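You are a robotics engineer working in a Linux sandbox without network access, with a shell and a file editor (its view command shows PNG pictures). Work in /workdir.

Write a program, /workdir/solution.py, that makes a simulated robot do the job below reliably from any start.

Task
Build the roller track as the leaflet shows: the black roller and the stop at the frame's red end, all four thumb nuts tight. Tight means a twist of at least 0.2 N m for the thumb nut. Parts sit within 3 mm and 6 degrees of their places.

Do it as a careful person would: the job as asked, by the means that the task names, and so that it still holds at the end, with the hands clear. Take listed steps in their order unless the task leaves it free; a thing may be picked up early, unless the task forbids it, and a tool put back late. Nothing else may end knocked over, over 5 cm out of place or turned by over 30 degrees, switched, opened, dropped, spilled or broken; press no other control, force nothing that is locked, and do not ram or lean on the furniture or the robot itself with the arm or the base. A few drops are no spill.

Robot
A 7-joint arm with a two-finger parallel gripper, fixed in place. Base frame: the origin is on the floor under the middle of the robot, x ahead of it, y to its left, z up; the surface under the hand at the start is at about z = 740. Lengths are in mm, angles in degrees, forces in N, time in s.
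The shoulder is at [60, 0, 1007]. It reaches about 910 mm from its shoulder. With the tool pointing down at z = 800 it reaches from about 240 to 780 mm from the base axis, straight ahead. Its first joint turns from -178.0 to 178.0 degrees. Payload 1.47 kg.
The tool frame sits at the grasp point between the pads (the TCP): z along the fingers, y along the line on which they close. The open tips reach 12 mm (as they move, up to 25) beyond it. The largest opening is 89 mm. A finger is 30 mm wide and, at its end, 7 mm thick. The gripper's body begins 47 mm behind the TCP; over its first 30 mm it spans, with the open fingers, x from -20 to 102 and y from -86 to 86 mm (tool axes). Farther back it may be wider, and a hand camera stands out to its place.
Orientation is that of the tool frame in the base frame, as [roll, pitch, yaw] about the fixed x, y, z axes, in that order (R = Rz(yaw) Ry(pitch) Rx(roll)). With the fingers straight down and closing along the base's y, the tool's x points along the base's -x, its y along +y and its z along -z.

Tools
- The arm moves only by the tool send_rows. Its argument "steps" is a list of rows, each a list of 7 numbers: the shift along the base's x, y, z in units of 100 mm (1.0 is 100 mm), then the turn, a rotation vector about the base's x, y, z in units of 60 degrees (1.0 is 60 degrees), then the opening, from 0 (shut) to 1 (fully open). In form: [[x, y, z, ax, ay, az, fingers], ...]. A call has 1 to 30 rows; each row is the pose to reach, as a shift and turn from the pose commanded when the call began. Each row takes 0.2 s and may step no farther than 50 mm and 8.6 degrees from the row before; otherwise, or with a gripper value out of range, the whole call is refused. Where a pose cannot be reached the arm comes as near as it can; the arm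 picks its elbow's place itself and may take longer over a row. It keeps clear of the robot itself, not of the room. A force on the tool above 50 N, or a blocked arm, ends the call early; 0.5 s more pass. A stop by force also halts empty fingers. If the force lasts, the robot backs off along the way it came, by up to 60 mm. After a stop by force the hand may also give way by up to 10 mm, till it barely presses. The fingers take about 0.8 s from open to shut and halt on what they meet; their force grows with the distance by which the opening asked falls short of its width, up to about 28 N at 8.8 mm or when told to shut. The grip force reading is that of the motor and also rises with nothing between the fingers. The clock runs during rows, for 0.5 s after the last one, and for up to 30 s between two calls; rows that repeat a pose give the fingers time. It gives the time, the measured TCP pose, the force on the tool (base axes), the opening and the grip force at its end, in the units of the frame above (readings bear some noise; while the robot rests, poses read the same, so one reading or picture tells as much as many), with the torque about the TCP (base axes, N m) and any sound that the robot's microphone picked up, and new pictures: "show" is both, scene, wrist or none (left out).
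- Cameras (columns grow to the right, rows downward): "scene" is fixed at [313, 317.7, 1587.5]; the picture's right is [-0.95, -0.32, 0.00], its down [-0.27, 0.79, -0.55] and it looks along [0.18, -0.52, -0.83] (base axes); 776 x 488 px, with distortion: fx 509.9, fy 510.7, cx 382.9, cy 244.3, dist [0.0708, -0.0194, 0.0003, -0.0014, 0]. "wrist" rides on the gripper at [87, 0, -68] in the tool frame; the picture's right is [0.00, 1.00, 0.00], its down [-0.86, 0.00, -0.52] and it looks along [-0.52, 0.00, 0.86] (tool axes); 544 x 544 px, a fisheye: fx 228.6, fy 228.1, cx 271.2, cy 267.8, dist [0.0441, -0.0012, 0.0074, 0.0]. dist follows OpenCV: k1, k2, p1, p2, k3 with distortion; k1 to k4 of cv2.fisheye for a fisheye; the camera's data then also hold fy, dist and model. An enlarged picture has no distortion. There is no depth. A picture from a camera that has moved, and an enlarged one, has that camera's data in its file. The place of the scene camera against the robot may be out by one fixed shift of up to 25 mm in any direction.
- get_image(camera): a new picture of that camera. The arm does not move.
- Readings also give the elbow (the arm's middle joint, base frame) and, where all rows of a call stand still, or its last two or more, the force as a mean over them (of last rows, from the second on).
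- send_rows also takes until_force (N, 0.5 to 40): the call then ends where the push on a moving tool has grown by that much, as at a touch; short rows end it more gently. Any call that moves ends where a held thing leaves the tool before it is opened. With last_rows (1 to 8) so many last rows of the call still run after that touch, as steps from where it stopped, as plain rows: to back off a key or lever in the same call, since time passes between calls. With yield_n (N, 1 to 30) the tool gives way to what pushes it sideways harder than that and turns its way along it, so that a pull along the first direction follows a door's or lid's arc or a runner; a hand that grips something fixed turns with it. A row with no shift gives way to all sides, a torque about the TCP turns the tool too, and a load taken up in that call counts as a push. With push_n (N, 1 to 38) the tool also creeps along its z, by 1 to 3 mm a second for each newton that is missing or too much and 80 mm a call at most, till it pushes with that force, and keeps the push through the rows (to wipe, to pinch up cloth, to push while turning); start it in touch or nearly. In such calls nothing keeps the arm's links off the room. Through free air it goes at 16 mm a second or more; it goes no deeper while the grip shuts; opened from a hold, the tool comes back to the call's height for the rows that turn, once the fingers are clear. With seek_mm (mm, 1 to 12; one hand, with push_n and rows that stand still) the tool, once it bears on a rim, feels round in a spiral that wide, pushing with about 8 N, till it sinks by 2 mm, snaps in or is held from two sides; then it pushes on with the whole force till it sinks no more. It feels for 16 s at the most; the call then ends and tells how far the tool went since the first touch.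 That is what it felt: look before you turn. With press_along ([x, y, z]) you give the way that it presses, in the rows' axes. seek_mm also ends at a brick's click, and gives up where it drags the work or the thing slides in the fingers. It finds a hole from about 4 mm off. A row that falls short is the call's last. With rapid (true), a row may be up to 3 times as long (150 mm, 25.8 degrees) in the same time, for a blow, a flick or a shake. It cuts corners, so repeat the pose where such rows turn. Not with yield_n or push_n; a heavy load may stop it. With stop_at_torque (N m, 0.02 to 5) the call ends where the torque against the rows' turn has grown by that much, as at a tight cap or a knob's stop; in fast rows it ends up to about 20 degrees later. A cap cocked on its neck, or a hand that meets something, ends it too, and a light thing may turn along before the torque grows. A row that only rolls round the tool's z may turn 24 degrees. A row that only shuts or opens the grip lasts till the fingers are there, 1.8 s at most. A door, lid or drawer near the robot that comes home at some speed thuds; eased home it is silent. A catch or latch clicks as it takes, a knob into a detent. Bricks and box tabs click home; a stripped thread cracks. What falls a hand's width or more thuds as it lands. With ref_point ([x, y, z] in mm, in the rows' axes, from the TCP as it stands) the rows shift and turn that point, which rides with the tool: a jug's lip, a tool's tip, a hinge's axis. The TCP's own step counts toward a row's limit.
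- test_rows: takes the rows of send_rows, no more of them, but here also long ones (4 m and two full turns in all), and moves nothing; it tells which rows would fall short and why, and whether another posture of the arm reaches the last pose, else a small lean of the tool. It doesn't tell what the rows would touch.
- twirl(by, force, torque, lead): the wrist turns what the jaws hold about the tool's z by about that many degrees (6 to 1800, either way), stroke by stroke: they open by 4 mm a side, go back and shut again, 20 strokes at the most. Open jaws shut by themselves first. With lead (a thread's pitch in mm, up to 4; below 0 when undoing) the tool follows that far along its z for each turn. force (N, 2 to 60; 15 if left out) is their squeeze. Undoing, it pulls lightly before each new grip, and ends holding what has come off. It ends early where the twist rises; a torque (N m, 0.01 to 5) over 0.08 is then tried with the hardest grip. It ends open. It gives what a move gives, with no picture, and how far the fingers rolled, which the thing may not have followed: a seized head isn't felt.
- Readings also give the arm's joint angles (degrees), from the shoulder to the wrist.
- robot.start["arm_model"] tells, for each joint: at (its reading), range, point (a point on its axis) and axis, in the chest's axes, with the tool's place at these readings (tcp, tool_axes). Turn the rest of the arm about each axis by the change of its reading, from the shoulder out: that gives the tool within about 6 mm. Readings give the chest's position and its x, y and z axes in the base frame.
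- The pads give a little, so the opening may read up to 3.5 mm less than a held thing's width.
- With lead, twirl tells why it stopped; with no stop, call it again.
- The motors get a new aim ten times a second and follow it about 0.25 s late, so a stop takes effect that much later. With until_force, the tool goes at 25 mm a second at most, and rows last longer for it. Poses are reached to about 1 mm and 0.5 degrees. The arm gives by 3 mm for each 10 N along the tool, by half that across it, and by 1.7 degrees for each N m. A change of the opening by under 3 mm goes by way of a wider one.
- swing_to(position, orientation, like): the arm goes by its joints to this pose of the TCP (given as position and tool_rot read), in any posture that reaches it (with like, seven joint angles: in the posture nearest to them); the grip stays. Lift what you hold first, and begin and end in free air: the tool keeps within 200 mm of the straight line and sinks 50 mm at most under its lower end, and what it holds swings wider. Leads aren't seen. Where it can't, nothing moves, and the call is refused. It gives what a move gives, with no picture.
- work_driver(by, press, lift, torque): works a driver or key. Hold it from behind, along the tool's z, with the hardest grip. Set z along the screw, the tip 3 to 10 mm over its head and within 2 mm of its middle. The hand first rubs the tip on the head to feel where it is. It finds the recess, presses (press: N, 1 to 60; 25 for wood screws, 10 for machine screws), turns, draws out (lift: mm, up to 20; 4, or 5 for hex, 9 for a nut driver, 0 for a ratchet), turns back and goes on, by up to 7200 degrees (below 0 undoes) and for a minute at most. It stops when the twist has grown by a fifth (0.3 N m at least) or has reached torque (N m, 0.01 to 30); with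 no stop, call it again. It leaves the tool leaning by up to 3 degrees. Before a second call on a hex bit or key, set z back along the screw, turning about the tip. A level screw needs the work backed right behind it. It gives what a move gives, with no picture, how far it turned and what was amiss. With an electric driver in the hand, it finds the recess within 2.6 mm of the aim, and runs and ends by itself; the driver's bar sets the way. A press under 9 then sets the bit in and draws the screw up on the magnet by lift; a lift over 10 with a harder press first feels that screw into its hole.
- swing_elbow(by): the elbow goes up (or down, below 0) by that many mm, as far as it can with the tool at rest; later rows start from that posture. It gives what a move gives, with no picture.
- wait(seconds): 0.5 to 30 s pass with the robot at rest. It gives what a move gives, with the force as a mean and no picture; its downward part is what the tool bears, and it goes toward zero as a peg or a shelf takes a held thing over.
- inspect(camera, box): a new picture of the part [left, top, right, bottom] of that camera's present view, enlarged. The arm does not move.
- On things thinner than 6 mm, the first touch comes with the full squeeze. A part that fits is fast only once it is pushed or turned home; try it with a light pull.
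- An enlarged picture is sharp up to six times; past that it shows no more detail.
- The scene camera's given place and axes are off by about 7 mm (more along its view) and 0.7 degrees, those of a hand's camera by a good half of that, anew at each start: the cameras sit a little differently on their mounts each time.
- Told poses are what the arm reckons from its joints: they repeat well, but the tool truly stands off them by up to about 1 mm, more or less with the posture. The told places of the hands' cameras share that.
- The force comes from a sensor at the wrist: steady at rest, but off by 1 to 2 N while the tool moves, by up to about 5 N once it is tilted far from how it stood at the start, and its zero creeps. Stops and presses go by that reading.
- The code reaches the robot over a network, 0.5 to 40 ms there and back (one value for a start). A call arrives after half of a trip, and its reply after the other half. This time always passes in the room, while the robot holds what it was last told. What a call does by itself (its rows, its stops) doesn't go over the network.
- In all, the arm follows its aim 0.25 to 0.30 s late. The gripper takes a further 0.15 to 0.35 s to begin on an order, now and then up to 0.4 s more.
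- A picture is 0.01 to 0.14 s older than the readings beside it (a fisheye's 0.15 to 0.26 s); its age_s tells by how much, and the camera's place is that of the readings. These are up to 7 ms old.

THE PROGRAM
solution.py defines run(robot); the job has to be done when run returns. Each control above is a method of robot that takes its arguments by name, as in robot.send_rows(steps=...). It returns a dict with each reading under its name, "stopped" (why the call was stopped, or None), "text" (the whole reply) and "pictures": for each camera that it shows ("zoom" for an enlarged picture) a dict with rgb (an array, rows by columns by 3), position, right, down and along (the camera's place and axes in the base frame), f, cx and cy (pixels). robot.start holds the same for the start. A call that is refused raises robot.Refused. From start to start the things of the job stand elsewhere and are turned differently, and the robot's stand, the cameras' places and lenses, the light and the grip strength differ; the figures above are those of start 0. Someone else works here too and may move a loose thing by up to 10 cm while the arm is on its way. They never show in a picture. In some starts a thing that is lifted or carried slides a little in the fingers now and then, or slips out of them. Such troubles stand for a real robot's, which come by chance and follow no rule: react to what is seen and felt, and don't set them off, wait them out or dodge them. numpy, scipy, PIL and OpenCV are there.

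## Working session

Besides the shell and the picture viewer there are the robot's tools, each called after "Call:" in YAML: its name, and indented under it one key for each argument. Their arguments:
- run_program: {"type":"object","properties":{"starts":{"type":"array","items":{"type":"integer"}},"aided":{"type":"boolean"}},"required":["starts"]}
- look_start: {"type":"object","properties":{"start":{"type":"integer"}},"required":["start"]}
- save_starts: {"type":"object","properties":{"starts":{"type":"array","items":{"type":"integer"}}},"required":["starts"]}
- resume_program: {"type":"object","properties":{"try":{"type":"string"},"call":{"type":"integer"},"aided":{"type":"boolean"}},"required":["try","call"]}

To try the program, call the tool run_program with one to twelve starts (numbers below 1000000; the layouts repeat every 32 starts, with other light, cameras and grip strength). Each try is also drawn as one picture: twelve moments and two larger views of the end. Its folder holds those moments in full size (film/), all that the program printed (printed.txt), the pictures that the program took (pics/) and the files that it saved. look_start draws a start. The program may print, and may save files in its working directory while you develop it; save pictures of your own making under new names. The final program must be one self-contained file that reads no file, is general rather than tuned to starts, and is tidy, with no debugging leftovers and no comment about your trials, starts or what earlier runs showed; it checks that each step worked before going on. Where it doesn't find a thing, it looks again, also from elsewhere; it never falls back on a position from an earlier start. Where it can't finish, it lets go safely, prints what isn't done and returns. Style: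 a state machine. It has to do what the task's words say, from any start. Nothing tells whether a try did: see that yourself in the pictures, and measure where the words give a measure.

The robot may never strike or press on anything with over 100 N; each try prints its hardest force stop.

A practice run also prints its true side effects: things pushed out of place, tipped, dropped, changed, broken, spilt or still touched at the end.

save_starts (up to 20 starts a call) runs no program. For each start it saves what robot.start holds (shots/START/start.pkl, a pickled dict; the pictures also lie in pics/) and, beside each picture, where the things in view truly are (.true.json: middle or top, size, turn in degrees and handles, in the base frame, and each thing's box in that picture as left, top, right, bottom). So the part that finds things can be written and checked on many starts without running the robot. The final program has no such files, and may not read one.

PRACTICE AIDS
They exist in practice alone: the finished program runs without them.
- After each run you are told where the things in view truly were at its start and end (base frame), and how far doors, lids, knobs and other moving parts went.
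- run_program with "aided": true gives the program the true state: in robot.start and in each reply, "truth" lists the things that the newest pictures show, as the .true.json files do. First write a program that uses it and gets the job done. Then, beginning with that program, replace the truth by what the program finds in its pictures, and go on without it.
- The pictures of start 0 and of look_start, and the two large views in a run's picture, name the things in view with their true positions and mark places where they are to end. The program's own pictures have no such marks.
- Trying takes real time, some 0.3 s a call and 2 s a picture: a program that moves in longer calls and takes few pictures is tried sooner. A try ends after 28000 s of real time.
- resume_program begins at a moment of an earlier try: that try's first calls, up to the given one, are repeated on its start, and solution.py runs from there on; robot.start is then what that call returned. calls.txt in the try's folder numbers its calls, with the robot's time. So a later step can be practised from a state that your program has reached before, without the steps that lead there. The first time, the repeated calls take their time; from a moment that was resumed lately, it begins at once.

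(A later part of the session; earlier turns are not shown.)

```bash
cd /workdir; ls src dev; wc -l src/*; sed -n 150,290p src/f_scene.py
```

```text
dev:
_snap.py
build.sh
c.sh
drop.py
ed.py
evroll.py
exp.py
held.py
joints.py
layouts.py
lib0.py
lib1.py
lib2.py
mont.py
nuts.py
railerr.py
rect.py
seats.py
shares.py
show.sh
slips.py
snap.py
sum.py
t1.py
t2.py
trace.py
truth.py
twist.py
use.py
x.py
x2.py
x3.py
x4.py

src:
a_geometry.py
b_shapes.py
c_vision.py
d_parts.py
e_arm.py
f_scene.py
g_machine.py
  173 src/a_geometry.py
  227 src/b_shapes.py
  312 src/c_vision.py
  345 src/d_parts.py
   94 src/e_arm.py
  256 src/f_scene.py
  465 src/g_machine.py
 1872 total
        if not self.see_rack(view, centre, span + 160):
            return
        self.see_racked(view)
        rack = self.fixtures["rack"][1]
        self.loose = [part for part in self.loose if part.slot is None]
        strays = [part for part in self.loose if part.kind in ROLLER_KINDS]
        racked = [Part(kind, rack @ RACK_PLACES[k], k) for k, kind in enumerate(self.racked) if kind]
        self.loose += [part for part in racked if not any(part.kind.coincide(part.where, s.where) for s in strays)]
        for part in racked:
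            if part in self.loose and gap(part.where, view.tool)[0] < 190:
                found = fit(view, part.kind.shape, part.where, (2, 1, 0.5, 0.01, 0.3, 0.5), self.things(part), (4, 2))
                if found.share < 0.5 and found.support < 0:
                    self.taken(part)

    def see_stop(self, view, centre, span):
        guesses = candidates(view, STOP_MARKS, centre, span, known=self.standing())
        found = sight(view, STOP_IN_HOLDER, guesses, self.built())
        if found and found.support > 25:
            self.fixtures["holder"] = HOLDER, found.where
            self.note(STOP_KIND, [Fit(found.where @ pose(7 * UP))])

    def see_rails(self, view, centre, span):
        others = self.things(kind=RAIL_KIND)
        guesses = candidates(view, RAIL_MARKS, centre, span, 4, RAIL_KIND.attitudes, self.standing())
        fits = [fit(view, RAIL, guess, ON_TABLE, others, (20, 12, 6, 3, 2)) for guess in guesses]
        fits = [fit_lengthwise(view, RAIL, found.where, ON_TABLE, others) for found in distinct(RAIL_KIND, fits, 0.4)]
        self.note(RAIL_KIND, distinct(RAIL_KIND, fits, 0.7))

    def see_nuts(self, view, centre, span):
        guesses = candidates(view, NUT_MARKS, centre, span, 8, known=self.standing())
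        fits = [fit(view, NUT, guess, ON_TABLE, self.built(), (8, 4, 2)) for guess in guesses]
        self.note(NUT_KIND, distinct(NUT_KIND, [found for found in fits if found.support > 20], 0.7))

    def see_parts(self, view, kind, centre, span):
        """Brings up to date which parts of a kind lie ready near a point."""
        self.loose = [part for part in self.loose if part.kind is not kind or apart(part.where, centre) > span / 2
                      or part.stray and (gap(part.where, view.camera)[0] > CLOSE or self.see_again(view, part))]
        see = {STOP_KIND: self.see_stop, RAIL_KIND: self.see_rails, NUT_KIND: self.see_nuts}.get(kind, self.see_rollers)
        see(view, centre, span)

    def see_strays(self, view, kind, centre, span, visited=()):
        """Looks for a part that lies anyhow near a point, on the table or on top of other things.

        Gives its place for a closer look, or None. It is listed only where it is seen from near."""
        known, fits = self.things(), []
        for marks, lift in ((ANYTHING, *kind.marks[1:]), 0), (kind.marks, 0), (kind.marks, 22), (kind.marks, 48):
            for guess in candidates(view, marks, centre, span, 2, known=known, lift=lift):
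                far = gap(guess, view.camera)[0] > CLOSE
                if not far or all(apart(guess, spot) > 60 for spot in visited):
                    least = (0.75 if kind is NUT_KIND else 0.6) if lift else (0.5 if far else 0.6)
                    tries = [fit_stray(view, kind, guess, attitude, known, lift > 0) for attitude in kind.attitudes]
                    fits += [(found, far) for found in tries if found.share > least and found.support > 15]
        found, far = max(fits, key=lambda pair: pair[0].support, default=(None, False))
        if found and not far:
            self.loose.append(Part(kind, face_up(found.where) if kind in ROLLER_KINDS else found.where, stray=view))
        return place_of(found.where) if found else None

    def see_again(self, view, part):
        """Places a fallen roller by two pictures, as one tells its height and slant poorly; False where it is gone."""
        def attempt(shape, start, spread, weight=1.0):
            found = fit([part.stray, view], shape, start, spread, known, (12, 8, 5, 3, 2))
            return -np.inf if clashes(kind, found.where, known) else weight * found.support, found.where

        if part.kind not in ROLLER_KINDS:
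            return False
        kind, known, ray = part.kind, self.things(part), unit(place_of(part.where) - place_of(part.stray.camera))
        lying = flat_pose(*place_of(part.where) + (LYING_Z - part.where[2, 3]) / ray[2] * ray, yaw_of(part.where))
        fits = [attempt(shape, lying, ON_TABLE, 1.15) for shape in kind.guises()]
        fits += [attempt(kind.shape, shifted(part.where, depth * ray) @ screw((0, 0, 0, 0, slant, 0)), ANYHOW)
                 for depth, slant in product((0, -15, 15, -30, 30), (0, 12, -12))]
        part.where = face_up(max(fits, key=lambda pair: pair[0])[1])
        shapes = kind.guises() if part.where[2, 3] < LYING_Z + 6 else [kind.shape]
        share = max(judged(part.where, [match(view, shape, part.where, known, 3)]).share for shape in shapes)
        return share > 0.55 and not clashes(kind, part.where, known)

    def note(self, kind, fits):
        """Lists parts that were seen, in place of earlier sightings of the same."""
        for found in fits:
            same = [part for part in self.parts(kind) if kind.coincide(found.where, part.where)]
            self.loose = [part for part in self.loose if part not in same]
            if clearance(apply(found.where, [kind.grip_z * UP]), self.built()) > 10:
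                self.loose.append(Part(kind, found.where))

    def see_seated(self, views, kind, seat):
        """Whether pictures from two sides show a part down on its seat at both ends."""
        for view in views:
            view.refer_to(self.see_frame(view, [(kind.shape, self.frame @ seat)]))
        spread, slant = (2, 2, 10, 0.05, 5 if kind.span > 100 else 0.5, 1), np.degrees(kind.entry / kind.span)
        starts = [seat @ screw((0, 0, abs(way) * kind.entry / 2, 0, way * slant, 0)) for way in (0, 1, -1)]
        fits = [fit(views, kind.shape, start, spread, [(self.track, np.eye(4))], (5, 3, 2)) for start in starts]
        ends, least = grid((-kind.span / 2, kind.span / 2), 0, 0), max(0.4, max(found.share for found in fits) - 0.1)
        offs = [apply(inverse(seat) @ found.where, ends) - ends for found in fits if found.share > least]
        return any(np.abs(off[:, :2]).max() < 7 and off[:, 2].max() < max(4.5, kind.entry / 2) for off in offs)

    def taken(self, part):
        self.loose.remove(part)
        if part.slot is not None:
            self.racked[part.slot] = None
            self.emptied.add(part.slot)
        if part.kind is NUT_KIND and not part.stray:
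            self.vacated.append(place_of(part.where))

    def free_spots(self, nut):
        """Places on the table where a nut has stood or this one lies, with nothing else near."""
        head = apply(nut.where, NUT_KIND.grip_z * UP)
        spots = self.vacated + [head] * bool(head[2] < TABLE_Z + 18)
        return [spot for spot in spots if clearance(vec(*spot[:2], TABLE_Z + 28), self.things(nut)) > 25]
```

```bash
cd /workdir; sed -n 1,330p src/g_machine.py
```

```text
# --------------------------------------------------------------------------------------
# The job, as a state machine. Each state is a method that returns the next state.
# --------------------------------------------------------------------------------------
FREE_Z = TABLE_Z + 140
TIGHT = 0.2
NUT_TRAVEL = 6.0
MOST_SETBACKS = 12


def overview(around, out):
    return tool_pose(SHOULDER * (1, 1, 0) + out * toward(around) + 1130 * UP, around, 25)


def crest(tool):
    """A high pose with the upper arm upright, where the arm can change its posture with the hand all but still."""
    around = azimuth(place_of(tool))
    yaw = around - np.clip(wrist_turn(tool), -120, 120)
    return tool_pose(SHOULDER * (1, 1, 0) + 470 * toward(around) + 1050 * UP, yaw)


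def close_view(point, side):
    """A pose from which the camera sees the table round a point, clear of the fingers; side is -1, 0 or 1."""
    yaw = azimuth(point) + 40 * side
    position = vec(*point[:2], FREE_Z + 10) - min(50, radius(point) - 250) * toward(yaw) + 30 * side * toward(yaw + 90)
    return drawn_in(tool_pose(position, yaw, np.interp(radius(point), (350, 650), (0, 25))))


class Builder:
    def __init__(self, robot):
        self.arm, self.scene = Arm(robot), Scene()
        self.steps, self.step = [], None
        self.setbacks = 0       # in this step
        self.misses = 0         # with this grip
        self.placed = False     # this step's part was let go on its seat
        self.last_seen = None   # where a missing part may be
        self.source = None      # where the last part was taken
        self.shunned = []       # grips that have failed in this step
        self.blocked = False    # the fingers found no room beside the last part
        self.grip, self.held, self.goal, self.strokes = None, None, None, None

    def run(self):
        """Goes from state to state, gives up after too many setbacks in one step, and tells what is left undone."""
        state = self.find_frame
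        while state:
            try:
                state = state()
            except (Setback, self.arm.robot.Refused) as setback:
                print(f"Setback at {self.step.name if self.step else 'the start'}: {setback}.")
                self.setbacks += 1
                state = None if state == self.finish else self.recover
            if state and self.setbacks > MOST_SETBACKS:
                state = self.finish
        for name in [step.name for step in self.steps if not step.done] if self.steps else ["the whole track"]:
            print(f"Not done: {name}.")

    # ---- Moves ----

    def move(self, poses, **options):
        if not self.arm.send(poses, **options):
            raise Setback(self.arm.reply["stopped"] or "the arm fell short")

    def glide(self, poses):
        """A move in free air that ends at rest."""
        try:
            self.move(poses, rest=2)
        finally:
            self.arm.settle()

    def rise(self, height):
        self.glide(straight(self.arm.aim, drawn_in(shifted(self.arm.aim, height * UP)), 25))

    def travel(self, goal):
        """Rises clear of things, goes across and comes down to a pose; joints near their ends are unwound first."""
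        arm, points = self.arm, hand_points(self.arm.width)
        if self.held is not None:
            points = np.concatenate([points, apply(self.held, outline(self.step.kind.shape))])

        def raised(tool):
            if self.held is None:
                return drawn_in(shifted(tool, max(0, FREE_Z - tool[2, 3]) * UP))
            return drawn_in(shifted(tool, max(0, TABLE_Z + self.step.kind.carry_z - (tool @ self.held)[2, 3]) * UP))

        def way_to(target):
            start, end = raised(arm.aim), raised(target)
            return straight(arm.aim, start) + route(start, end, points, self.tall()) + straight(end, target)

        distance, angle = gap(arm.aim, goal)
        if distance < 15 and angle < 10 and arm.winding < 170:
            return self.glide(straight(arm.aim, goal))
        if arm.winding > 135:
            arm.send(way_to(crest(arm.aim)), rest=1)
            arm.swing(crest(goal))
        return self.glide(way_to(goal))

    def tall(self):
        return [thing for name, thing in self.scene.fixtures.items() if name == "leaflet"]

    def holding(self, slack=0.0):
        return self.held is not None and -2.5 < self.arm.width - self.step.kind.width < 5 + slack

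    # ---- States: finding things ----

    def find_frame(self):
        arm = self.arm
        arm.line(drawn_in(shifted(arm.aim, max(0, 1110 - arm.aim[2, 3]) * UP)))
        start = azimuth(place_of(arm.tool))
        for around in sorted((-60, -25, 10, 45, 80), key=lambda angle: abs(angle - start / 2)):
            arm.swing(overview(around, 400))
            arm.send([arm.aim], rest=1)
            found = search(arm.look(), FRAME_MARKS, SHOULDER + 550 * toward(around), 450, ALL_YAWS)
            if found and found[0][1] > 0.7:
                self.scene.frame = found[0][0]
                return self.calibrate
        raise Setback("the frame was not found")

    def calibrate(self):
        """Looks at the frame from several sides, to learn where the camera truly sits on the hand."""
        arm, frame, views = self.arm, self.scene.frame, []
        if frame[:3, 1] @ (place_of(frame) - SHOULDER) < 0:
            frame = frame @ HALF_TURN
        for x, y, z, yaw, pitch in ((0, -40, 200, 90, 25), (-60, -40, 160, 170, 0), (-130, 0, 150, 90, 0),
                                    (130, 0, 150, 90, 0), (60, -40, 160, 10, 0)):
            self.travel(drawn_in(frame @ tool_pose((x, y, z), yaw, pitch)))
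            views.append(arm.look())
        lengthwise = [pose((x, 0, 0)) for x in range(-40, 41, 20)]
        guesses = candidates(views[0], FRAME_MARKS, place_of(frame), 130, 1, lengthwise)
        if not guesses:
            raise Setback("the frame is not to be seen")
        found = max((calibrate(views, guess)[1] for guess in guesses), key=lambda found: found.support)
        plain, red = sorted((found.where @ way for way in EITHER_WAY), key=lambda where: redness(views, where))
        mount, found = calibrate(views, red)
        if found.share < 0.6:
            raise Setback("the views of the frame don't agree")
        if redness(views, red) < 2 * redness(views, plain) + 4:
            raise Setback("the frame's red end can't be told from the other")
        arm.mount, self.scene.frame, self.setbacks = mount, found.where, 0
        self.steps = leaflet_steps(np.sign(found.where[:3, 1] @ (place_of(found.where) - SHOULDER)))
        return self.survey

    def survey(self):
        """Takes in the whole table from above."""
        scene, centre = self.scene, place_of(self.scene.frame)
        self.travel(overview(azimuth(centre), radius(centre) - 90))
        view = self.arm.look()
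        scene.see_frame(view)
        scene.see_leaflet(view)
        for kind, span in ((STEEL_KIND, 360), (STOP_KIND, 640), (RAIL_KIND, 600), (NUT_KIND, 340)):
            scene.see_parts(view, kind, centre, span)
        return self.choose

    def choose(self):
        self.step = next((step for step in self.steps if not step.done), None)
        self.setbacks, self.placed, self.last_seen, self.shunned = 0, False, None, []
        return self.approach if self.step else self.finish

    def hunt(self):
        """Looks for missing parts along the way that they were carried, and then all over the table."""
        scene, kind, centre = self.scene, self.step.kind, place_of(self.scene.frame)
        wanted = sum(step.kind is kind and not step.done for step in self.steps)
        spots, visited = [spot for spot in (self.last_seen, centre, self.source) if spot is not None], []
        areas = [(float(np.clip(azimuth(centre) + aside, -110, 110)), out)
                 for aside, out in product((0, 35, -35, 70, -70), (330, 560))]
        while spots or areas:
            if spots:
                visited.append(spots.pop(0))
                lookout, spot, span = close_view(visited[-1], (self.setbacks + len(visited)) % 3 - 1), visited[-1], 200
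            else:
                around, out = areas.pop(0)
                lookout, spot, span = overview(around, out), SHOULDER + (out + 30) * toward(around), 300
            self.travel(lookout)
            view = self.arm.look()
            scene.see_frame(view, needed=False)
            scene.see_parts(view, kind, spot, span)
            if len(scene.parts(kind)) >= wanted and self.plan_grip():
                return self.approach
            glimpse = scene.see_strays(view, kind, spot, span, visited + spots)
            if glimpse is not None and len(visited) < 8:
                spots.insert(0, glimpse)
            if not spots and self.plan_grip():
                return self.approach
        self.setbacks += 4
        raise Setback("no such part was found within reach")

    # ---- States: bringing a part to its seat ----

    def plan_grip(self, aimed_at=None):
        """The best grip on a part for this step, or None. The one already gone for comes first, then fallen ones."""
        scene, step = self.scene, self.step

        def rank(part):
            return aimed_at is None or apart(part.where, aimed_at) > 25, not part.stray, radius(place_of(part.where))

        for part in sorted(scene.parts(step.kind), key=rank):
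            if part.kind is NUT_KIND and tilt_of(part.where) > 25:
                grip = righting_grip(part, scene.free_spots(part), scene.things(part), self.shunned)
            else:
                grip = best_grip(part, scene.frame @ step.seat, scene.things(part), scene.standing(), self.shunned)
            if not grip and part.kind is NUT_KIND:
                grip = shifting_grip(part, scene.free_spots(part), scene.things(part), self.shunned)
            wedged = not grip or self.blocked and part.where[2, 3] < LYING_Z + 6
            if wedged and part.stray and part.kind in ROLLER_KINDS:
                grip = rolling_touch(part, scene.things(part), self.shunned) or grip
            if grip:
                return grip
        return None

    def approach(self):
        """Goes over the part and looks, until the hand stands where the picture says it should."""
        arm, scene, kind = self.arm, self.scene, self.step.kind
        arm.opening = kind.opening
        self.grip = self.plan_grip()
        for _ in range(5):
            if not self.grip:
                raise Setback("no part is in sight that the hand can take")
            over, spot = self.grip.over(), place_of(self.grip.part.where)
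            self.travel(over)
            view, count = arm.look(), len(scene.parts(kind))
            scene.see_parts(view, kind, spot, 130)
            if len(scene.parts(kind)) < count:
                scene.see_strays(view, kind, spot, 110)
            self.grip, self.last_seen = self.plan_grip(spot), spot
            if self.grip and max(gap(over, self.grip.over())) < 20:
                return self.roll_out if self.grip.held is None else self.take
        raise Setback("the part doesn't stay in one place")

    def take(self):
        """Grips the part and lifts it. One that is taken at a slant lies flat on the pads only once it is up."""
        arm, grip = self.arm, self.grip
        self.glide(straight(arm.aim, shifted(grip.pick, 36 * grip.up)))
        self.shunned.append(grip.pick)
        arm.line(grip.pick, 5, until_force=8)
        self.blocked = gap(arm.tool, grip.pick)[0] > 4
        if self.blocked:
            raise Setback("the fingers met something on the way to the part")
        arm.grip(0)
        self.held, self.misses, self.source = grip.held, 0, place_of(grip.pick)
        self.scene.taken(grip.part)
        if not self.holding(slack=18 * abs(grip.pick[:3, 1] @ grip.part.where[:3, 2])):
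            raise Setback("the fingers didn't close on the part")
        self.move(straight(arm.aim, shifted(grip.pick, 30 * grip.up), 10))
        if not self.holding():
            arm.line(grip.pick, 5, until_force=4)
            raise Setback("the part doesn't settle in the fingers")
        return self.align if grip.rest is None else self.put_down

    def see_held(self, view):
        """Measures how the part sits in the fingers."""
        kind = self.step.kind
        found = fit_held(view, kind.shape, self.arm.tool @ self.grip.held, kind.play)
        if not self.holding() or found.share < {NUT_KIND: 0.45, STEEL_KIND: 0.55}.get(kind, 0.72):
            raise Setback("the part is not to be seen in the fingers")
        self.held = inverse(self.arm.tool) @ found.where
        return kind.shape, found.where

    def align(self):
        """Carries the part to its seat, and measures it and the frame in one picture."""
        def aim_at(frame):
            seat = frame @ self.step.seat
            self.goal = seat @ flat_pose(0, 0, 0, self.grip.turn) @ inverse(self.held)
            if not reachable(self.goal, -3) or seatable(kind, self.goal, self.scene.standing()) < -2:
                raise Setback("the hand can't bring the part to its seat as it holds it")
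            return drawn_in(shifted(self.goal, seat[:3, :3] @ self.step.lookout + 12 * self.misses * UP))

        kind = self.step.kind
        hover = aim_at(self.scene.frame)
        for _ in range(4):
            self.travel(hover)
            view = self.arm.look()
            hover = aim_at(self.scene.see_frame(view, [self.see_held(view)]))
            distance, angle = gap(self.arm.aim, hover)
            if distance < 4 and angle < 2.5:
                return self.insert
        raise Setback("the part doesn't come to rest over its seat")

    def lower(self, force):
        """Presses the part down, giving way sideways to slopes; tells how far over its seat it bears."""
        arm, beyond = self.arm, 5 if self.step.kind is NUT_KIND else 9
        touched = arm.press(pose((*arm.aim[:2, 3], self.goal[2, 3] - beyond), self.goal[:3, :3]), force)
        if not self.holding():
            raise Setback("the part left the fingers")
        if not touched:
            raise Setback("the part doesn't meet its seat")
        return arm.tool[2, 3] - self.goal[2, 3]

    def insert(self):
        arm, kind, goal = self.arm, self.step.kind, self.goal
        above = drawn_in(shifted(goal, self.step.lookout[2] * UP))
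        self.glide(straight(arm.aim, above) + straight(above, shifted(goal, (kind.entry + 4) * UP)))
        leeway = 2.8 if kind in (NUT_KIND, RAIL_KIND) else 4.5
        if self.lower(6.5) < leeway or self.lower(11) < leeway:
            return self.release
        if kind in (NUT_KIND, RAIL_KIND):
            return self.feel
        raise Setback("the part doesn't go onto its seat")

    def feel(self):
        """Feels for the studs. A rail that one stud has taken is swayed about it until the other does too."""
        arm = self.arm
        if self.step.kind is NUT_KIND:
            arm.seek()
            if not -4 < self.lower(6.5) < 2.8 or apart(arm.tool, place_of(self.goal)) > 5:
                raise Setback("the nut doesn't go onto its stud")
            return self.release
        if arm.tool[2, 3] - self.goal[2, 3] > 11.5:
            arm.seek()
        height, middle = self.lower(8), place_of(arm.aim)
        for aside in (1.5, -1.5, 3, -3):
            if height > 2.8:
                arm.line(pose(middle + aside * arm.aim[:3, 1] - UP, self.goal[:3, :3]), 1.0, until_force=8)
                height = self.lower(8)
        if height > 4.5:
            raise Setback("the rail doesn't go over its studs")
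        return self.release

    def release(self):
        self.arm.grip(self.step.kind.loosened)
        self.held, self.placed = None, True
        return self.check

    def check(self):
        """Steps back and aside, and sees whether the part sits where the leaflet has it."""
        arm, scene, step = self.arm, self.scene, self.step
        above = drawn_in(shifted(self.goal, 60 * UP))
        inward = above[:3, 1] * np.copysign(1, above[:3, 1] @ (place_of(scene.frame) - place_of(above)))
        back = -50 * toward(tool_angles(above)[0]) * (step.kind in ROLLER_KINDS)
        self.move(straight(arm.aim, above, 25))
        views = []
        for aside in (0, 60) if step.kind in (NUT_KIND, RAIL_KIND) else (65, -65):
```

```bash
cd /workdir; cat /tmp/t16.py; diff -r /tmp/src_033 src
```

```text
exec(open('/tmp/t6.py').read().split("if __name__")[0])
r='033_start1030'
times=[float(l.split()[1]) for l in open(f'/workdir/runs/{r}/calls.txt') if 'get_image' in l]
V=raw(r,999); fr,m=pickle.load(open('/tmp/f1030.pkl','rb'))
for v in V: v.set_mount(m)
S=Scene(); S.frame=fr
steps=leaflet_steps(far_of(S.frame))
for s in steps[:-1]: S.track=S.track.joined(s.kind.shape,shifted(s.seat,-6*UP) if s.kind is NUT_KIND else s.seat,s.kind is RAIL_KIND)
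S.vacated=[vec(*p,740) for p in ((431,211),(421,134),(542,61),(476,80))]
def desc(g): return g and (np.round(tool_angles(g.pick)),place_of(g.pick),'rest',np.round(tool_angles(g.rest)),place_of(g.rest),'room %.1f'%clearance(apply(shifted(g.pick,5*UP),hand_points(42)),S.things(g.part)))
for v,t in zip(V,times):
    if t in (455.8,800.9,815.6,844.4,872.8):
        S.loose=[]; g=S.see_strays(v,NUT_KIND,vec(538,155,740),130)
        print(t,g,[(apply(p.where,[15*UP]).round(1),round(tilt_of(p.where))) for p in S.loose])
        if S.loose and t>800:
            p=S.loose[0]; t0=time.time(); g=righting_grip(p,S.free_spots(p),S.things(p),[]); t1=time.time()
            print('  right',desc(g),t1-t0); g=shifting_grip(p,S.free_spots(p),S.things(p),[]); print('  shift',desc(g),time.time()-t1)
for y in (125,128):
  for k,att in enumerate(NUT_KIND.attitudes[:6]):
    w=levelled(S.frame@pose((42,-y,0)))@att; p=Part(NUT_KIND,w); S.loose=[p]; t0=time.time()
    if clashes(NUT_KIND,w,S.things(p)): continue
    print(y,k,desc(shifting_grip(p,S.free_spots(p),S.things(p),[])),'%.1f'%(time.time()-t0))
diff -r /tmp/src_033/d_parts.py src/d_parts.py
257a258,280
> def shifting_grip(nut, spots, things, shunned):
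>     """A grip that takes a nut just as it lies out of a tight place to a free spot, or None."""
>     head, axis, options = apply(nut.where, NUT_KIND.grip_z * UP), nut.where[:3, 2], []
>     ways = [(head, yaw) for yaw in range(0, 360, 6)]
>     if abs(axis[2]) < 0.9:
>         ways = [(head - 9 * axis * (turned % 180 > 0), heading(axis) + turned) for turned in range(0, 360, 90)]
>     for (middle, yaw), pitch, x in product(ways, (0, 15, 30), (0, -4, 4, -8, 8)):
>         pick = tool_pose(middle, yaw, pitch) @ pose((-x, 0, -16))
>         pick = shifted(pick, max(0, 1.6 - headroom(pick, NUT_KIND.width)) * UP)
>         cost = 0.3 * pitch + abs(x) + reach_cost(pick, UP) + shun_cost(pick, shunned)
>         cost += squeeze_cost(nut, pick, UP, things) if cost < np.inf else 0
>         cost += squeeze_cost(nut, shifted(pick, 5 * UP), UP, things) if cost < np.inf else 0
>         for spot in spots if cost < np.inf else ():
>             rest = shifted(pick, (spot - head) * (1, 1, 0))
>             if gap(rest, pick)[0] > 30:
>                 options.append((cost + reach_cost(rest, UP) + 0.02 * gap(rest, pick)[0], pick, rest))
>     for cost, pick, rest in sorted(options, key=lambda option: option[0]):
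>         held = inverse(pick) @ nut.where
>         if cost < np.inf and squeeze_cost(Part(NUT_KIND, rest @ held), rest, UP, things) < np.inf:
>             return Grip(nut, pick, UP, held, rest=rest)
>     return None
> 
> 
diff -r /tmp/src_033/g_machine.py src/g_machine.py
43a44
>         """Goes from state to state, gives up after too many setbacks in one step, and tells what is left undone."""
47c48
<                 state = state() if self.setbacks <= MOST_SETBACKS else self.finish()
---
>                 state = state()
51c52,56
<                 state = self.recover if self.setbacks <= MOST_SETBACKS + 2 else None
---
>                 state = None if state == self.finish else self.recover
>             if state and self.setbacks > MOST_SETBACKS:
>                 state = self.finish
>         for name in [step.name for step in self.steps if not step.done] if self.steps else ["the whole track"]:
>             print(f"Not done: {name}.")
194a200,201
>             if not grip and part.kind is NUT_KIND:
>                 grip = shifting_grip(part, scene.free_spots(part), scene.things(part), self.shunned)
432c439
<         """Stands a fallen nut up, or takes a part that is badly held back to where it lay."""
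---
>         """Stands a fallen nut up or moves it clear, or takes a part that is badly held back to where it lay."""
446c453
<         """Sets down what the hand may still hold, draws it clear and tells what is left undone."""
---
>         """Sets down what the hand may still hold, and draws the hand clear."""
454,455d460
<         for name in [step.name for step in self.steps if not step.done] if self.steps else ["the whole track"]:
<             print(f"Not done: {name}.")
```

```bash
cd /workdir; sed -n 330,465p src/g_machine.py; sed -n 150,345p src/d_parts.py
```

```text
        for aside in (0, 60) if step.kind in (NUT_KIND, RAIL_KIND) else (65, -65):
            self.glide(straight(arm.aim, drawn_in(shifted(above, aside * inward + back))))
            views.append(arm.look())
        if scene.see_seated(views, step.kind, step.seat):
            return self.screw_on if step.kind is NUT_KIND else self.tick_off
        self.placed, self.last_seen = False, place_of(scene.frame @ step.seat)
        raise Setback("the part doesn't sit in its place")

    def tick_off(self):
        step = self.step
        seat = shifted(step.seat, -NUT_TRAVEL * UP) if step.kind is NUT_KIND else step.seat
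        self.scene.track = self.scene.track.joined(step.kind.shape, seat, step.kind is RAIL_KIND)
        step.done = True
        return self.choose

    # ---- States: the thumb nuts ----

    def stroke(self, first, last, lift=0.0, side=0.0, step=20.0):
        """Poses that turn the hand about the stud from one yaw to another."""
        yaws = np.linspace(first, last, int(abs(first - last) / step) + 2)[1:]
        return [shifted(self.strokes.pose(yaw), lift * UP + side * toward(yaw + 90)) for yaw in yaws]

    def wind_back(self, to):
        """Lets go of the nut and turns the open hand back."""
        now = self.strokes.yaw(self.arm.aim)
        self.arm.grip(NUT_KIND.loosened)
        self.move(self.stroke(now, to, 2) + self.stroke(to, to, 0.8), rest=1, rapid=True)

    def twist(self):
        """The torque about the stud's axis that the hand feels."""
        arm = self.arm
        return arm.torque[2] + np.cross(place_of(arm.tool) - self.strokes.centre, arm.force)[2] / 1000

    def screw_on(self):
        """Runs the nut down stroke by stroke until it bears on the rail."""
        arm = self.arm
        strokes = self.strokes = plan_strokes(place_of(self.scene.frame @ self.step.seat), self.tall())
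        if not strokes:
            raise Setback("the nut is out of reach")
        self.travel(drawn_in(shifted(strokes.pose(strokes.first), 30 * UP)))
        self.move(straight(arm.aim, shifted(strokes.pose(strokes.first), 0.8 * UP), 5), until_force=8)
        turned = 0
        while turned < 3600:
            idle = arm.force
            arm.grip(0)
            if abs(arm.width - NUT_KIND.width) > 2.5:
                raise Setback("the nut is not on its stud")
            strokes.centre = strokes.centre + 0.07 * (arm.force - idle) * (1, 1, 0)
            free = arm.send(self.stroke(strokes.first, strokes.last), rapid=True, stop_at_torque=0.12)
            turned += max(strokes.first - strokes.yaw(arm.tool), 60)
            self.wind_back(strokes.first)
            if not free and turned > 1800:
                return self.tighten
        raise Setback("the nut doesn't come to bear")

    def tighten(self):
        """Turns on in short steps, leaning on one pad for more friction, until the pads slip on the nut."""
        arm, strokes, best = self.arm, self.strokes, 0.0
        for _ in range(4):
            idle = self.twist()
            arm.grip(0)
            for goal in self.stroke(strokes.first, strokes.first - 60, 0, 1.5, 8):
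                arm.send([goal])
                best = max(best, self.twist() - idle)
            self.wind_back(strokes.first)
            if best > 1.4 * TIGHT:
                break
        if best < 1.1 * TIGHT:
            raise Setback(f"the nut took only {best:.2f} N m")
        self.rise(30)
        return self.tick_off

    # ---- States: when something went wrong, and the end ----

    def recover(self):
        """Draws back, and goes on from what the hand holds and what stands on the seat."""
        arm = self.arm
        if self.holding():
            self.misses += 1
            if arm.ease_up(22):
                return self.align if self.misses < 3 and self.grip.rest is None else self.put_down
            self.placed = self.holding() and gap(arm.tool @ self.held, self.scene.frame @ self.step.seat)[0] < 15
        if self.held is not None or self.last_seen is None:
            self.held, self.last_seen = None, place_of(arm.tool)
        arm.grip(self.step.kind.loosened if self.step else FULL_OPENING)
        arm.line(drawn_in(shifted(arm.aim, min(50, max(0, 1000 - arm.aim[2, 3])) * UP)), 20, rest=2)
        arm.settle()
        if not self.step:
            return self.find_frame
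        return self.check if self.placed else self.hunt

    def roll_out(self):
        """Rolls a fallen roller clear of what it lies against. It goes half as far as the shut fingers on top of it."""
        arm, grip = self.arm, self.grip
        stroke = place_of(grip.rest) - place_of(grip.pick)
        self.shunned.append(grip.pick)
        self.scene.loose.remove(grip.part)
        arm.grip(0)
        self.glide(straight(arm.aim, shifted(grip.pick, 30 * grip.up), 25))
        for touch in grip.pick, shifted(grip.pick, stroke / 2):
            self.glide(straight(arm.aim, shifted(touch, 10 * grip.up), 10))
            if not arm.line(shifted(touch, -6 * grip.up), 2, until_force=3):
                arm.stroke(stroke, 5)
            self.glide(straight(arm.aim, drawn_in(shifted(arm.aim, 15 * grip.up)), 5))
        self.rise(30)
        self.blocked, self.setbacks = False, self.setbacks + 1
        return self.hunt

    def put_down(self):
        """Stands a fallen nut up or moves it clear, or takes a part that is badly held back to where it lay."""
        arm, grip = self.arm, self.grip
        slide = place_of(grip.pick @ grip.held) - place_of(grip.pick @ self.held)
        goal = shifted(grip.pick, slide) if grip.rest is None else grip.rest
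        self.travel(drawn_in(shifted(goal, 34 * grip.up)))
        self.glide(straight(arm.aim, shifted(goal, 14 * grip.up)))
        arm.press(shifted(goal, -4 * grip.up), 4)
        self.last_seen = place_of(arm.tool @ self.held)
        arm.grip(self.step.kind.opening)
        self.held, self.setbacks = None, self.setbacks + 1
        self.glide(straight(arm.aim, drawn_in(shifted(arm.aim, 45 * grip.up)), 15))
        return self.hunt

    def finish(self):
        """Sets down what the hand may still hold, and draws the hand clear."""
        arm = self.arm
        if self.holding():
            arm.press(shifted(arm.aim, (TABLE_Z - arm.aim[2, 3]) * UP), 5)
        if self.step:
            arm.grip(self.step.kind.opening)
        self.held = None
        arm.line(drawn_in(shifted(arm.aim, max(0, 1060 - arm.aim[2, 3]) * UP)), 25)
        return None


def run(robot):
    Builder(robot).run()

def squeeze_cost(part, pick, up, things):
    """What speaks against the room that the open hand has on its way to a part; infinity where there is none."""
    way = [shifted(pick, k * up) for k in (0, 6, 12, 24, 48)]
    room = clearance(swept(way, hand_points(part.kind.opening)), [(part.kind.shape, part.where), *things])
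    return 3 * max(6 - room, 0) if room > 0.5 else np.inf


def shun_cost(pick, shunned):
    """Speaks against a grip that is much like one that has failed."""
    return 30 * sum(gap(pick, other)[0] < 12 and gap(pick, other)[1] < 20 for other in shunned)


def seatable(kind, tool, things):
    return clearance(apply(tool, hand_points(kind.loosened)), things)


def holds(part):
    """Ways to hold a part, each with what speaks against it."""
    kind = part.kind
    if kind is NUT_KIND:
        return [(pitch, hold_pose(kind, 0, pitch)) for pitch in range(0, 41, 5)]
    offsets = kind.offset * np.linspace(-1, 1, 7)
    shallow = (0, 8) if part.stray and kind in ROLLER_KINDS else (0,)
    return [(max(pitch, -2 * pitch) + 0.4 * abs(offset) + 4 * less, hold_pose(kind, yaw, pitch, offset, less))
            for yaw, pitch, offset, less in product((0, 180), range(-40, 41, 5), offsets, shallow)]


def best_grip(part, seat, things, seat_things, shunned):
    """The best grip with which a part can be taken from where it lies and set on its seat, or None."""
    kind, settings, best, least = part.kind, [], None, np.inf
    seat_turns = {NUT_KIND: np.arange(0, 360, 15), RAIL_KIND: (0,)}.get(kind, (0, 180))
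    for (cost, hold), angle in product(holds(part), seat_turns):
        tool = seat @ flat_pose(0, 0, 0, angle) @ hold
        settings.append((cost + 0.02 * abs(wrist_turn(tool)) + reach_cost(tool, UP), hold, angle, tool))
    settings = sorted((setting for setting in settings if setting[0] < np.inf), key=lambda setting: setting[0])
    for cost, hold, angle, tool in settings:
        options = takings(part, hold, least - cost, wrist_turn(tool), things) if cost < least else []
        if options and seatable(kind, tool, seat_things) > 0.5:
            for extra, pick, up in options:
                total = cost + extra + shun_cost(pick, shunned)
                total += squeeze_cost(part, pick, up, things) if total < least else 0
                if total < least:
                    best, least = Grip(part, pick, up, inverse(hold), angle), total
    return best


def rolling_touch(roller, things, shunned):
    """A touch on top of a roller that lies too near something else, and a stroke that rolls it clear; or None."""
    def room(side):
        return clearance(apply(roller.where, grid((-45, 0, 45), 24 * side, (0, 15, 30))), things)

    side, best, least = max((1, -1), key=room), None, np.inf
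    stroke = 26 * side * roller.where[:3, 1]
    for yaw, pitch, offset, lean, late in product((0, 180), (0, 15, 30, 40), (0, -25, 25), (0, 12, 24), (-4, 0, 4)):
        top = roller.where @ screw((offset, side * late, 14, -side * lean, 0, 0))
        touch, up = top @ tool_pose((0, 0, 0), yaw, pitch) @ pose((15 * (pitch > 0), 0, -finger_reach(0))), top[:3, 2]
        cost = pitch + lean + 0.3 * abs(offset) + 2 * late + reach_cost(touch, up) + shun_cost(touch, shunned)
        if cost < least:
            way = [shifted(touch, shift) for shift in (0, stroke / 2, stroke, 1.5 * stroke, 15 * up, 30 * up)]
            spare = clearance(swept(way, hand_points(0)), things)
            cost += 6 * max(5 - spare, 0) if spare > 0.5 else np.inf
        if cost < least:
            best, least = Grip(roller, touch, up, None, rest=shifted(touch, stroke)), cost
    return best


def tipping_picks(nut, swing, things, shunned):
    """Grips across a nut's head from which the hand can tip it up by an angle: cost, pose, pads, pitch afterwards."""
    head, picks = apply(nut.where, NUT_KIND.grip_z * UP), []
    headings = range(0, 360, 30) if tilt_of(nut.where) > 165 else [heading(nut.where[:3, 2])]
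    for way, pitch in product((1, -1), range(-30, 71, 5)):
        later = pitch + way * swing
        for yaw, x, z in product(headings if -31 < later < 71 else (), (0, -6, 6, -11, 11), (16, 20, 23)):
            pads = pose((-x, 0, -z))
            pick = tool_pose(head, yaw + 90 - 90 * way, pitch) @ pads
            cost = 0.3 * (abs(pitch - 15) + abs(later - 15)) + abs(x) + z + reach_cost(pick, UP)
            if cost < np.inf and headroom(pick, NUT_KIND.width) > 1.5:
                picks.append((cost + shun_cost(pick, shunned) + squeeze_cost(nut, pick, UP, things), pick, pads, later))
    return sorted((option for option in picks if option[0] < np.inf), key=lambda option: option[0])


def tipping_grips(nut, upright, spots, things, shunned=()):
    """Grips with which a fallen nut can be put on a free spot, upright or on its side; the cheapest first."""
    swing, height = tilt_of(nut.where) - 90 * (not upright), NUT_KIND.grip_z if upright else NUT_KIND.width / 2
    options = []
    for cost, pick, pads, later in tipping_picks(nut, swing, things, shunned):
        short = max(0, 2 - headroom(tool_pose((0, 0, TABLE_Z + height), 0, later) @ pads, NUT_KIND.width))
        for spot, yaw in product(spots if short < (0.5 if upright else 14) else (), range(0, 360, 30)):
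            rest = tool_pose((*spot[:2], TABLE_Z + height + short), yaw, later) @ pads
            options.append((cost + short + reach_cost(rest, UP) + 0.02 * sum(gap(rest, pick)), pick, rest))
    for cost, pick, rest in sorted(options, key=lambda option: option[0]):
        held = inverse(pick) @ nut.where
        if cost < np.inf and squeeze_cost(Part(NUT_KIND, rest @ held), rest, UP, things) < 13:
            yield Grip(nut, pick, UP, held, rest=rest)


def righting_grip(nut, spots, things, shunned):
    """A grip that stands a fallen nut up, or else one that lays it so that the next grip can; or None."""
    for grip in tipping_grips(nut, True, spots, things, shunned):
        return grip
    for grip in islice(tipping_grips(nut, False, spots, things, shunned), 40):
        laid = Part(NUT_KIND, grip.rest @ grip.held)
        if next(tipping_grips(laid, True, spots, things), None):
            return grip
    return None


def shifting_grip(nut, spots, things, shunned):
    """A grip that takes a nut just as it lies out of a tight place to a free spot, or None."""
    head, axis, options = apply(nut.where, NUT_KIND.grip_z * UP), nut.where[:3, 2], []
    ways = [(head, yaw) for yaw in range(0, 360, 6)]
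    if abs(axis[2]) < 0.9:
        ways = [(head - 9 * axis * (turned % 180 > 0), heading(axis) + turned) for turned in range(0, 360, 90)]
    for (middle, yaw), pitch, x in product(ways, (0, 15, 30), (0, -4, 4, -8, 8)):
        pick = tool_pose(middle, yaw, pitch) @ pose((-x, 0, -16))
        pick = shifted(pick, max(0, 1.6 - headroom(pick, NUT_KIND.width)) * UP)
        cost = 0.3 * pitch + abs(x) + reach_cost(pick, UP) + shun_cost(pick, shunned)
        cost += squeeze_cost(nut, pick, UP, things) if cost < np.inf else 0
        cost += squeeze_cost(nut, shifted(pick, 5 * UP), UP, things) if cost < np.inf else 0
        for spot in spots if cost < np.inf else ():
            rest = shifted(pick, (spot - head) * (1, 1, 0))
            if gap(rest, pick)[0] > 30:
                options.append((cost + reach_cost(rest, UP) + 0.02 * gap(rest, pick)[0], pick, rest))
    for cost, pick, rest in sorted(options, key=lambda option: option[0]):
        held = inverse(pick) @ nut.where
        if cost < np.inf and squeeze_cost(Part(NUT_KIND, rest @ held), rest, UP, things) < np.inf:
            return Grip(nut, pick, UP, held, rest=rest)
    return None


def takings(part, hold, budget, wrist, things):
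    """Tool poses that take a part with a hold, rolled about its length where need be; the cheapest first."""
    kind, pivot = part.kind, pose((0, 0, part.kind.grip_z))
    if kind is NUT_KIND:
        turns = [(0, azimuth(place_of(part.where)) - yaw_of(part.where) + yaw) for yaw in range(-150, 151, 15)]
    else:
        most = min(28 if kind is RAIL_KIND else 48, budget / 2)
        turns = [(roll, 0) for roll in range(-48, 49, 4) if abs(roll) <= most]
    leanings = [part.where @ pivot @ screw((0, 0, 0, roll, 0, yaw)) @ inverse(pivot) for roll, yaw in turns]
    picks, options = [leaning @ hold for leaning in leanings], []
    if kind is RAIL_KIND:
        picks = [shifted(pick, max(0, 6 - headroom(pick, kind.opening)) * UP) for pick in picks]
    rooms = distances(swept(picks, finger_points(kind.opening)), things).min(1)
    for (roll, _), leaning, pick, room in zip(turns, leanings, picks, rooms):
        if room > 0.5:
            cost = 2 * abs(roll) + 0.01 * abs(wrist_turn(pick) - wrist) + reach_cost(pick, leaning[:3, 2])
            options += [(cost, pick, leaning[:3, 2])] * bool(cost < budget)
    return sorted(options, key=lambda option: option[0])


def route(start, end, points, things):
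    """A way between two poses in free air, drawn toward the robot as far as things in between call for."""
    def pulled(tool, out):
        return shifted(tool, min(0, out - radius(place_of(tool))) * toward(azimuth(place_of(tool))))

    ways, widest = [], max(radius(place_of(start)), radius(place_of(end)))
    for out in [widest, *np.arange(widest - 40, 290, -40)]:
        stops = [start, pulled(start, out), pulled(end, out), end]
        way = [p for a, b in zip(stops, stops[1:]) if max(gap(a, b)) > 0.01 for p in curved(a, b)] or [end]
        ways.append((clearance(swept(way, points), things), way))
        if ways[-1][0] > 12:
            break
    return max(ways, key=lambda pair: pair[0])[1]


@dataclass
class Strokes:
    """How the hand turns a nut: about a centre, at a pitch, clockwise from the first yaw to the last."""
    centre: np.ndarray
    pitch: float
    first: float = 0.0
    last: float = 0.0

    def pose(self, yaw):
        """The fingertips stay just over the rail's lip, the pads on the nut's head."""
        return pose((*self.centre[:2], TABLE_Z + 57)) @ hold_pose(NUT_KIND, yaw, self.pitch, 0, 2.5)

    def yaw(self, tool):
        middle = (self.first + self.last) / 2
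        return middle + wrap(tool_angles(tool)[0] - middle)


def plan_strokes(stud, things):
    """The longest and most upright strokes that the arm can make about a stud, or None."""
    options, outward = [], azimuth(stud)
    for pitch in (0, 10, 15, 20, 25, 30, 35, 40):
        run = []
        for yaw in outward + np.arange(150, -151, -5):
            tool = Strokes(stud, pitch).pose(yaw)
            fine = reachable(shifted(tool, 5 * UP), 3) and clearance(apply(tool, hand_points(36)), things) > 8
            run = run[-48:] + [yaw] if fine else []
            if len(run) > 8:
                cost = 1500 / len(run) + 1.5 * pitch + 0.02 * abs(run[0] + run[-1] - 2 * outward)
                options.append((cost, pitch, run[0], run[-1]))
    return Strokes(stud, *min(options)[1:]) if options else None
```

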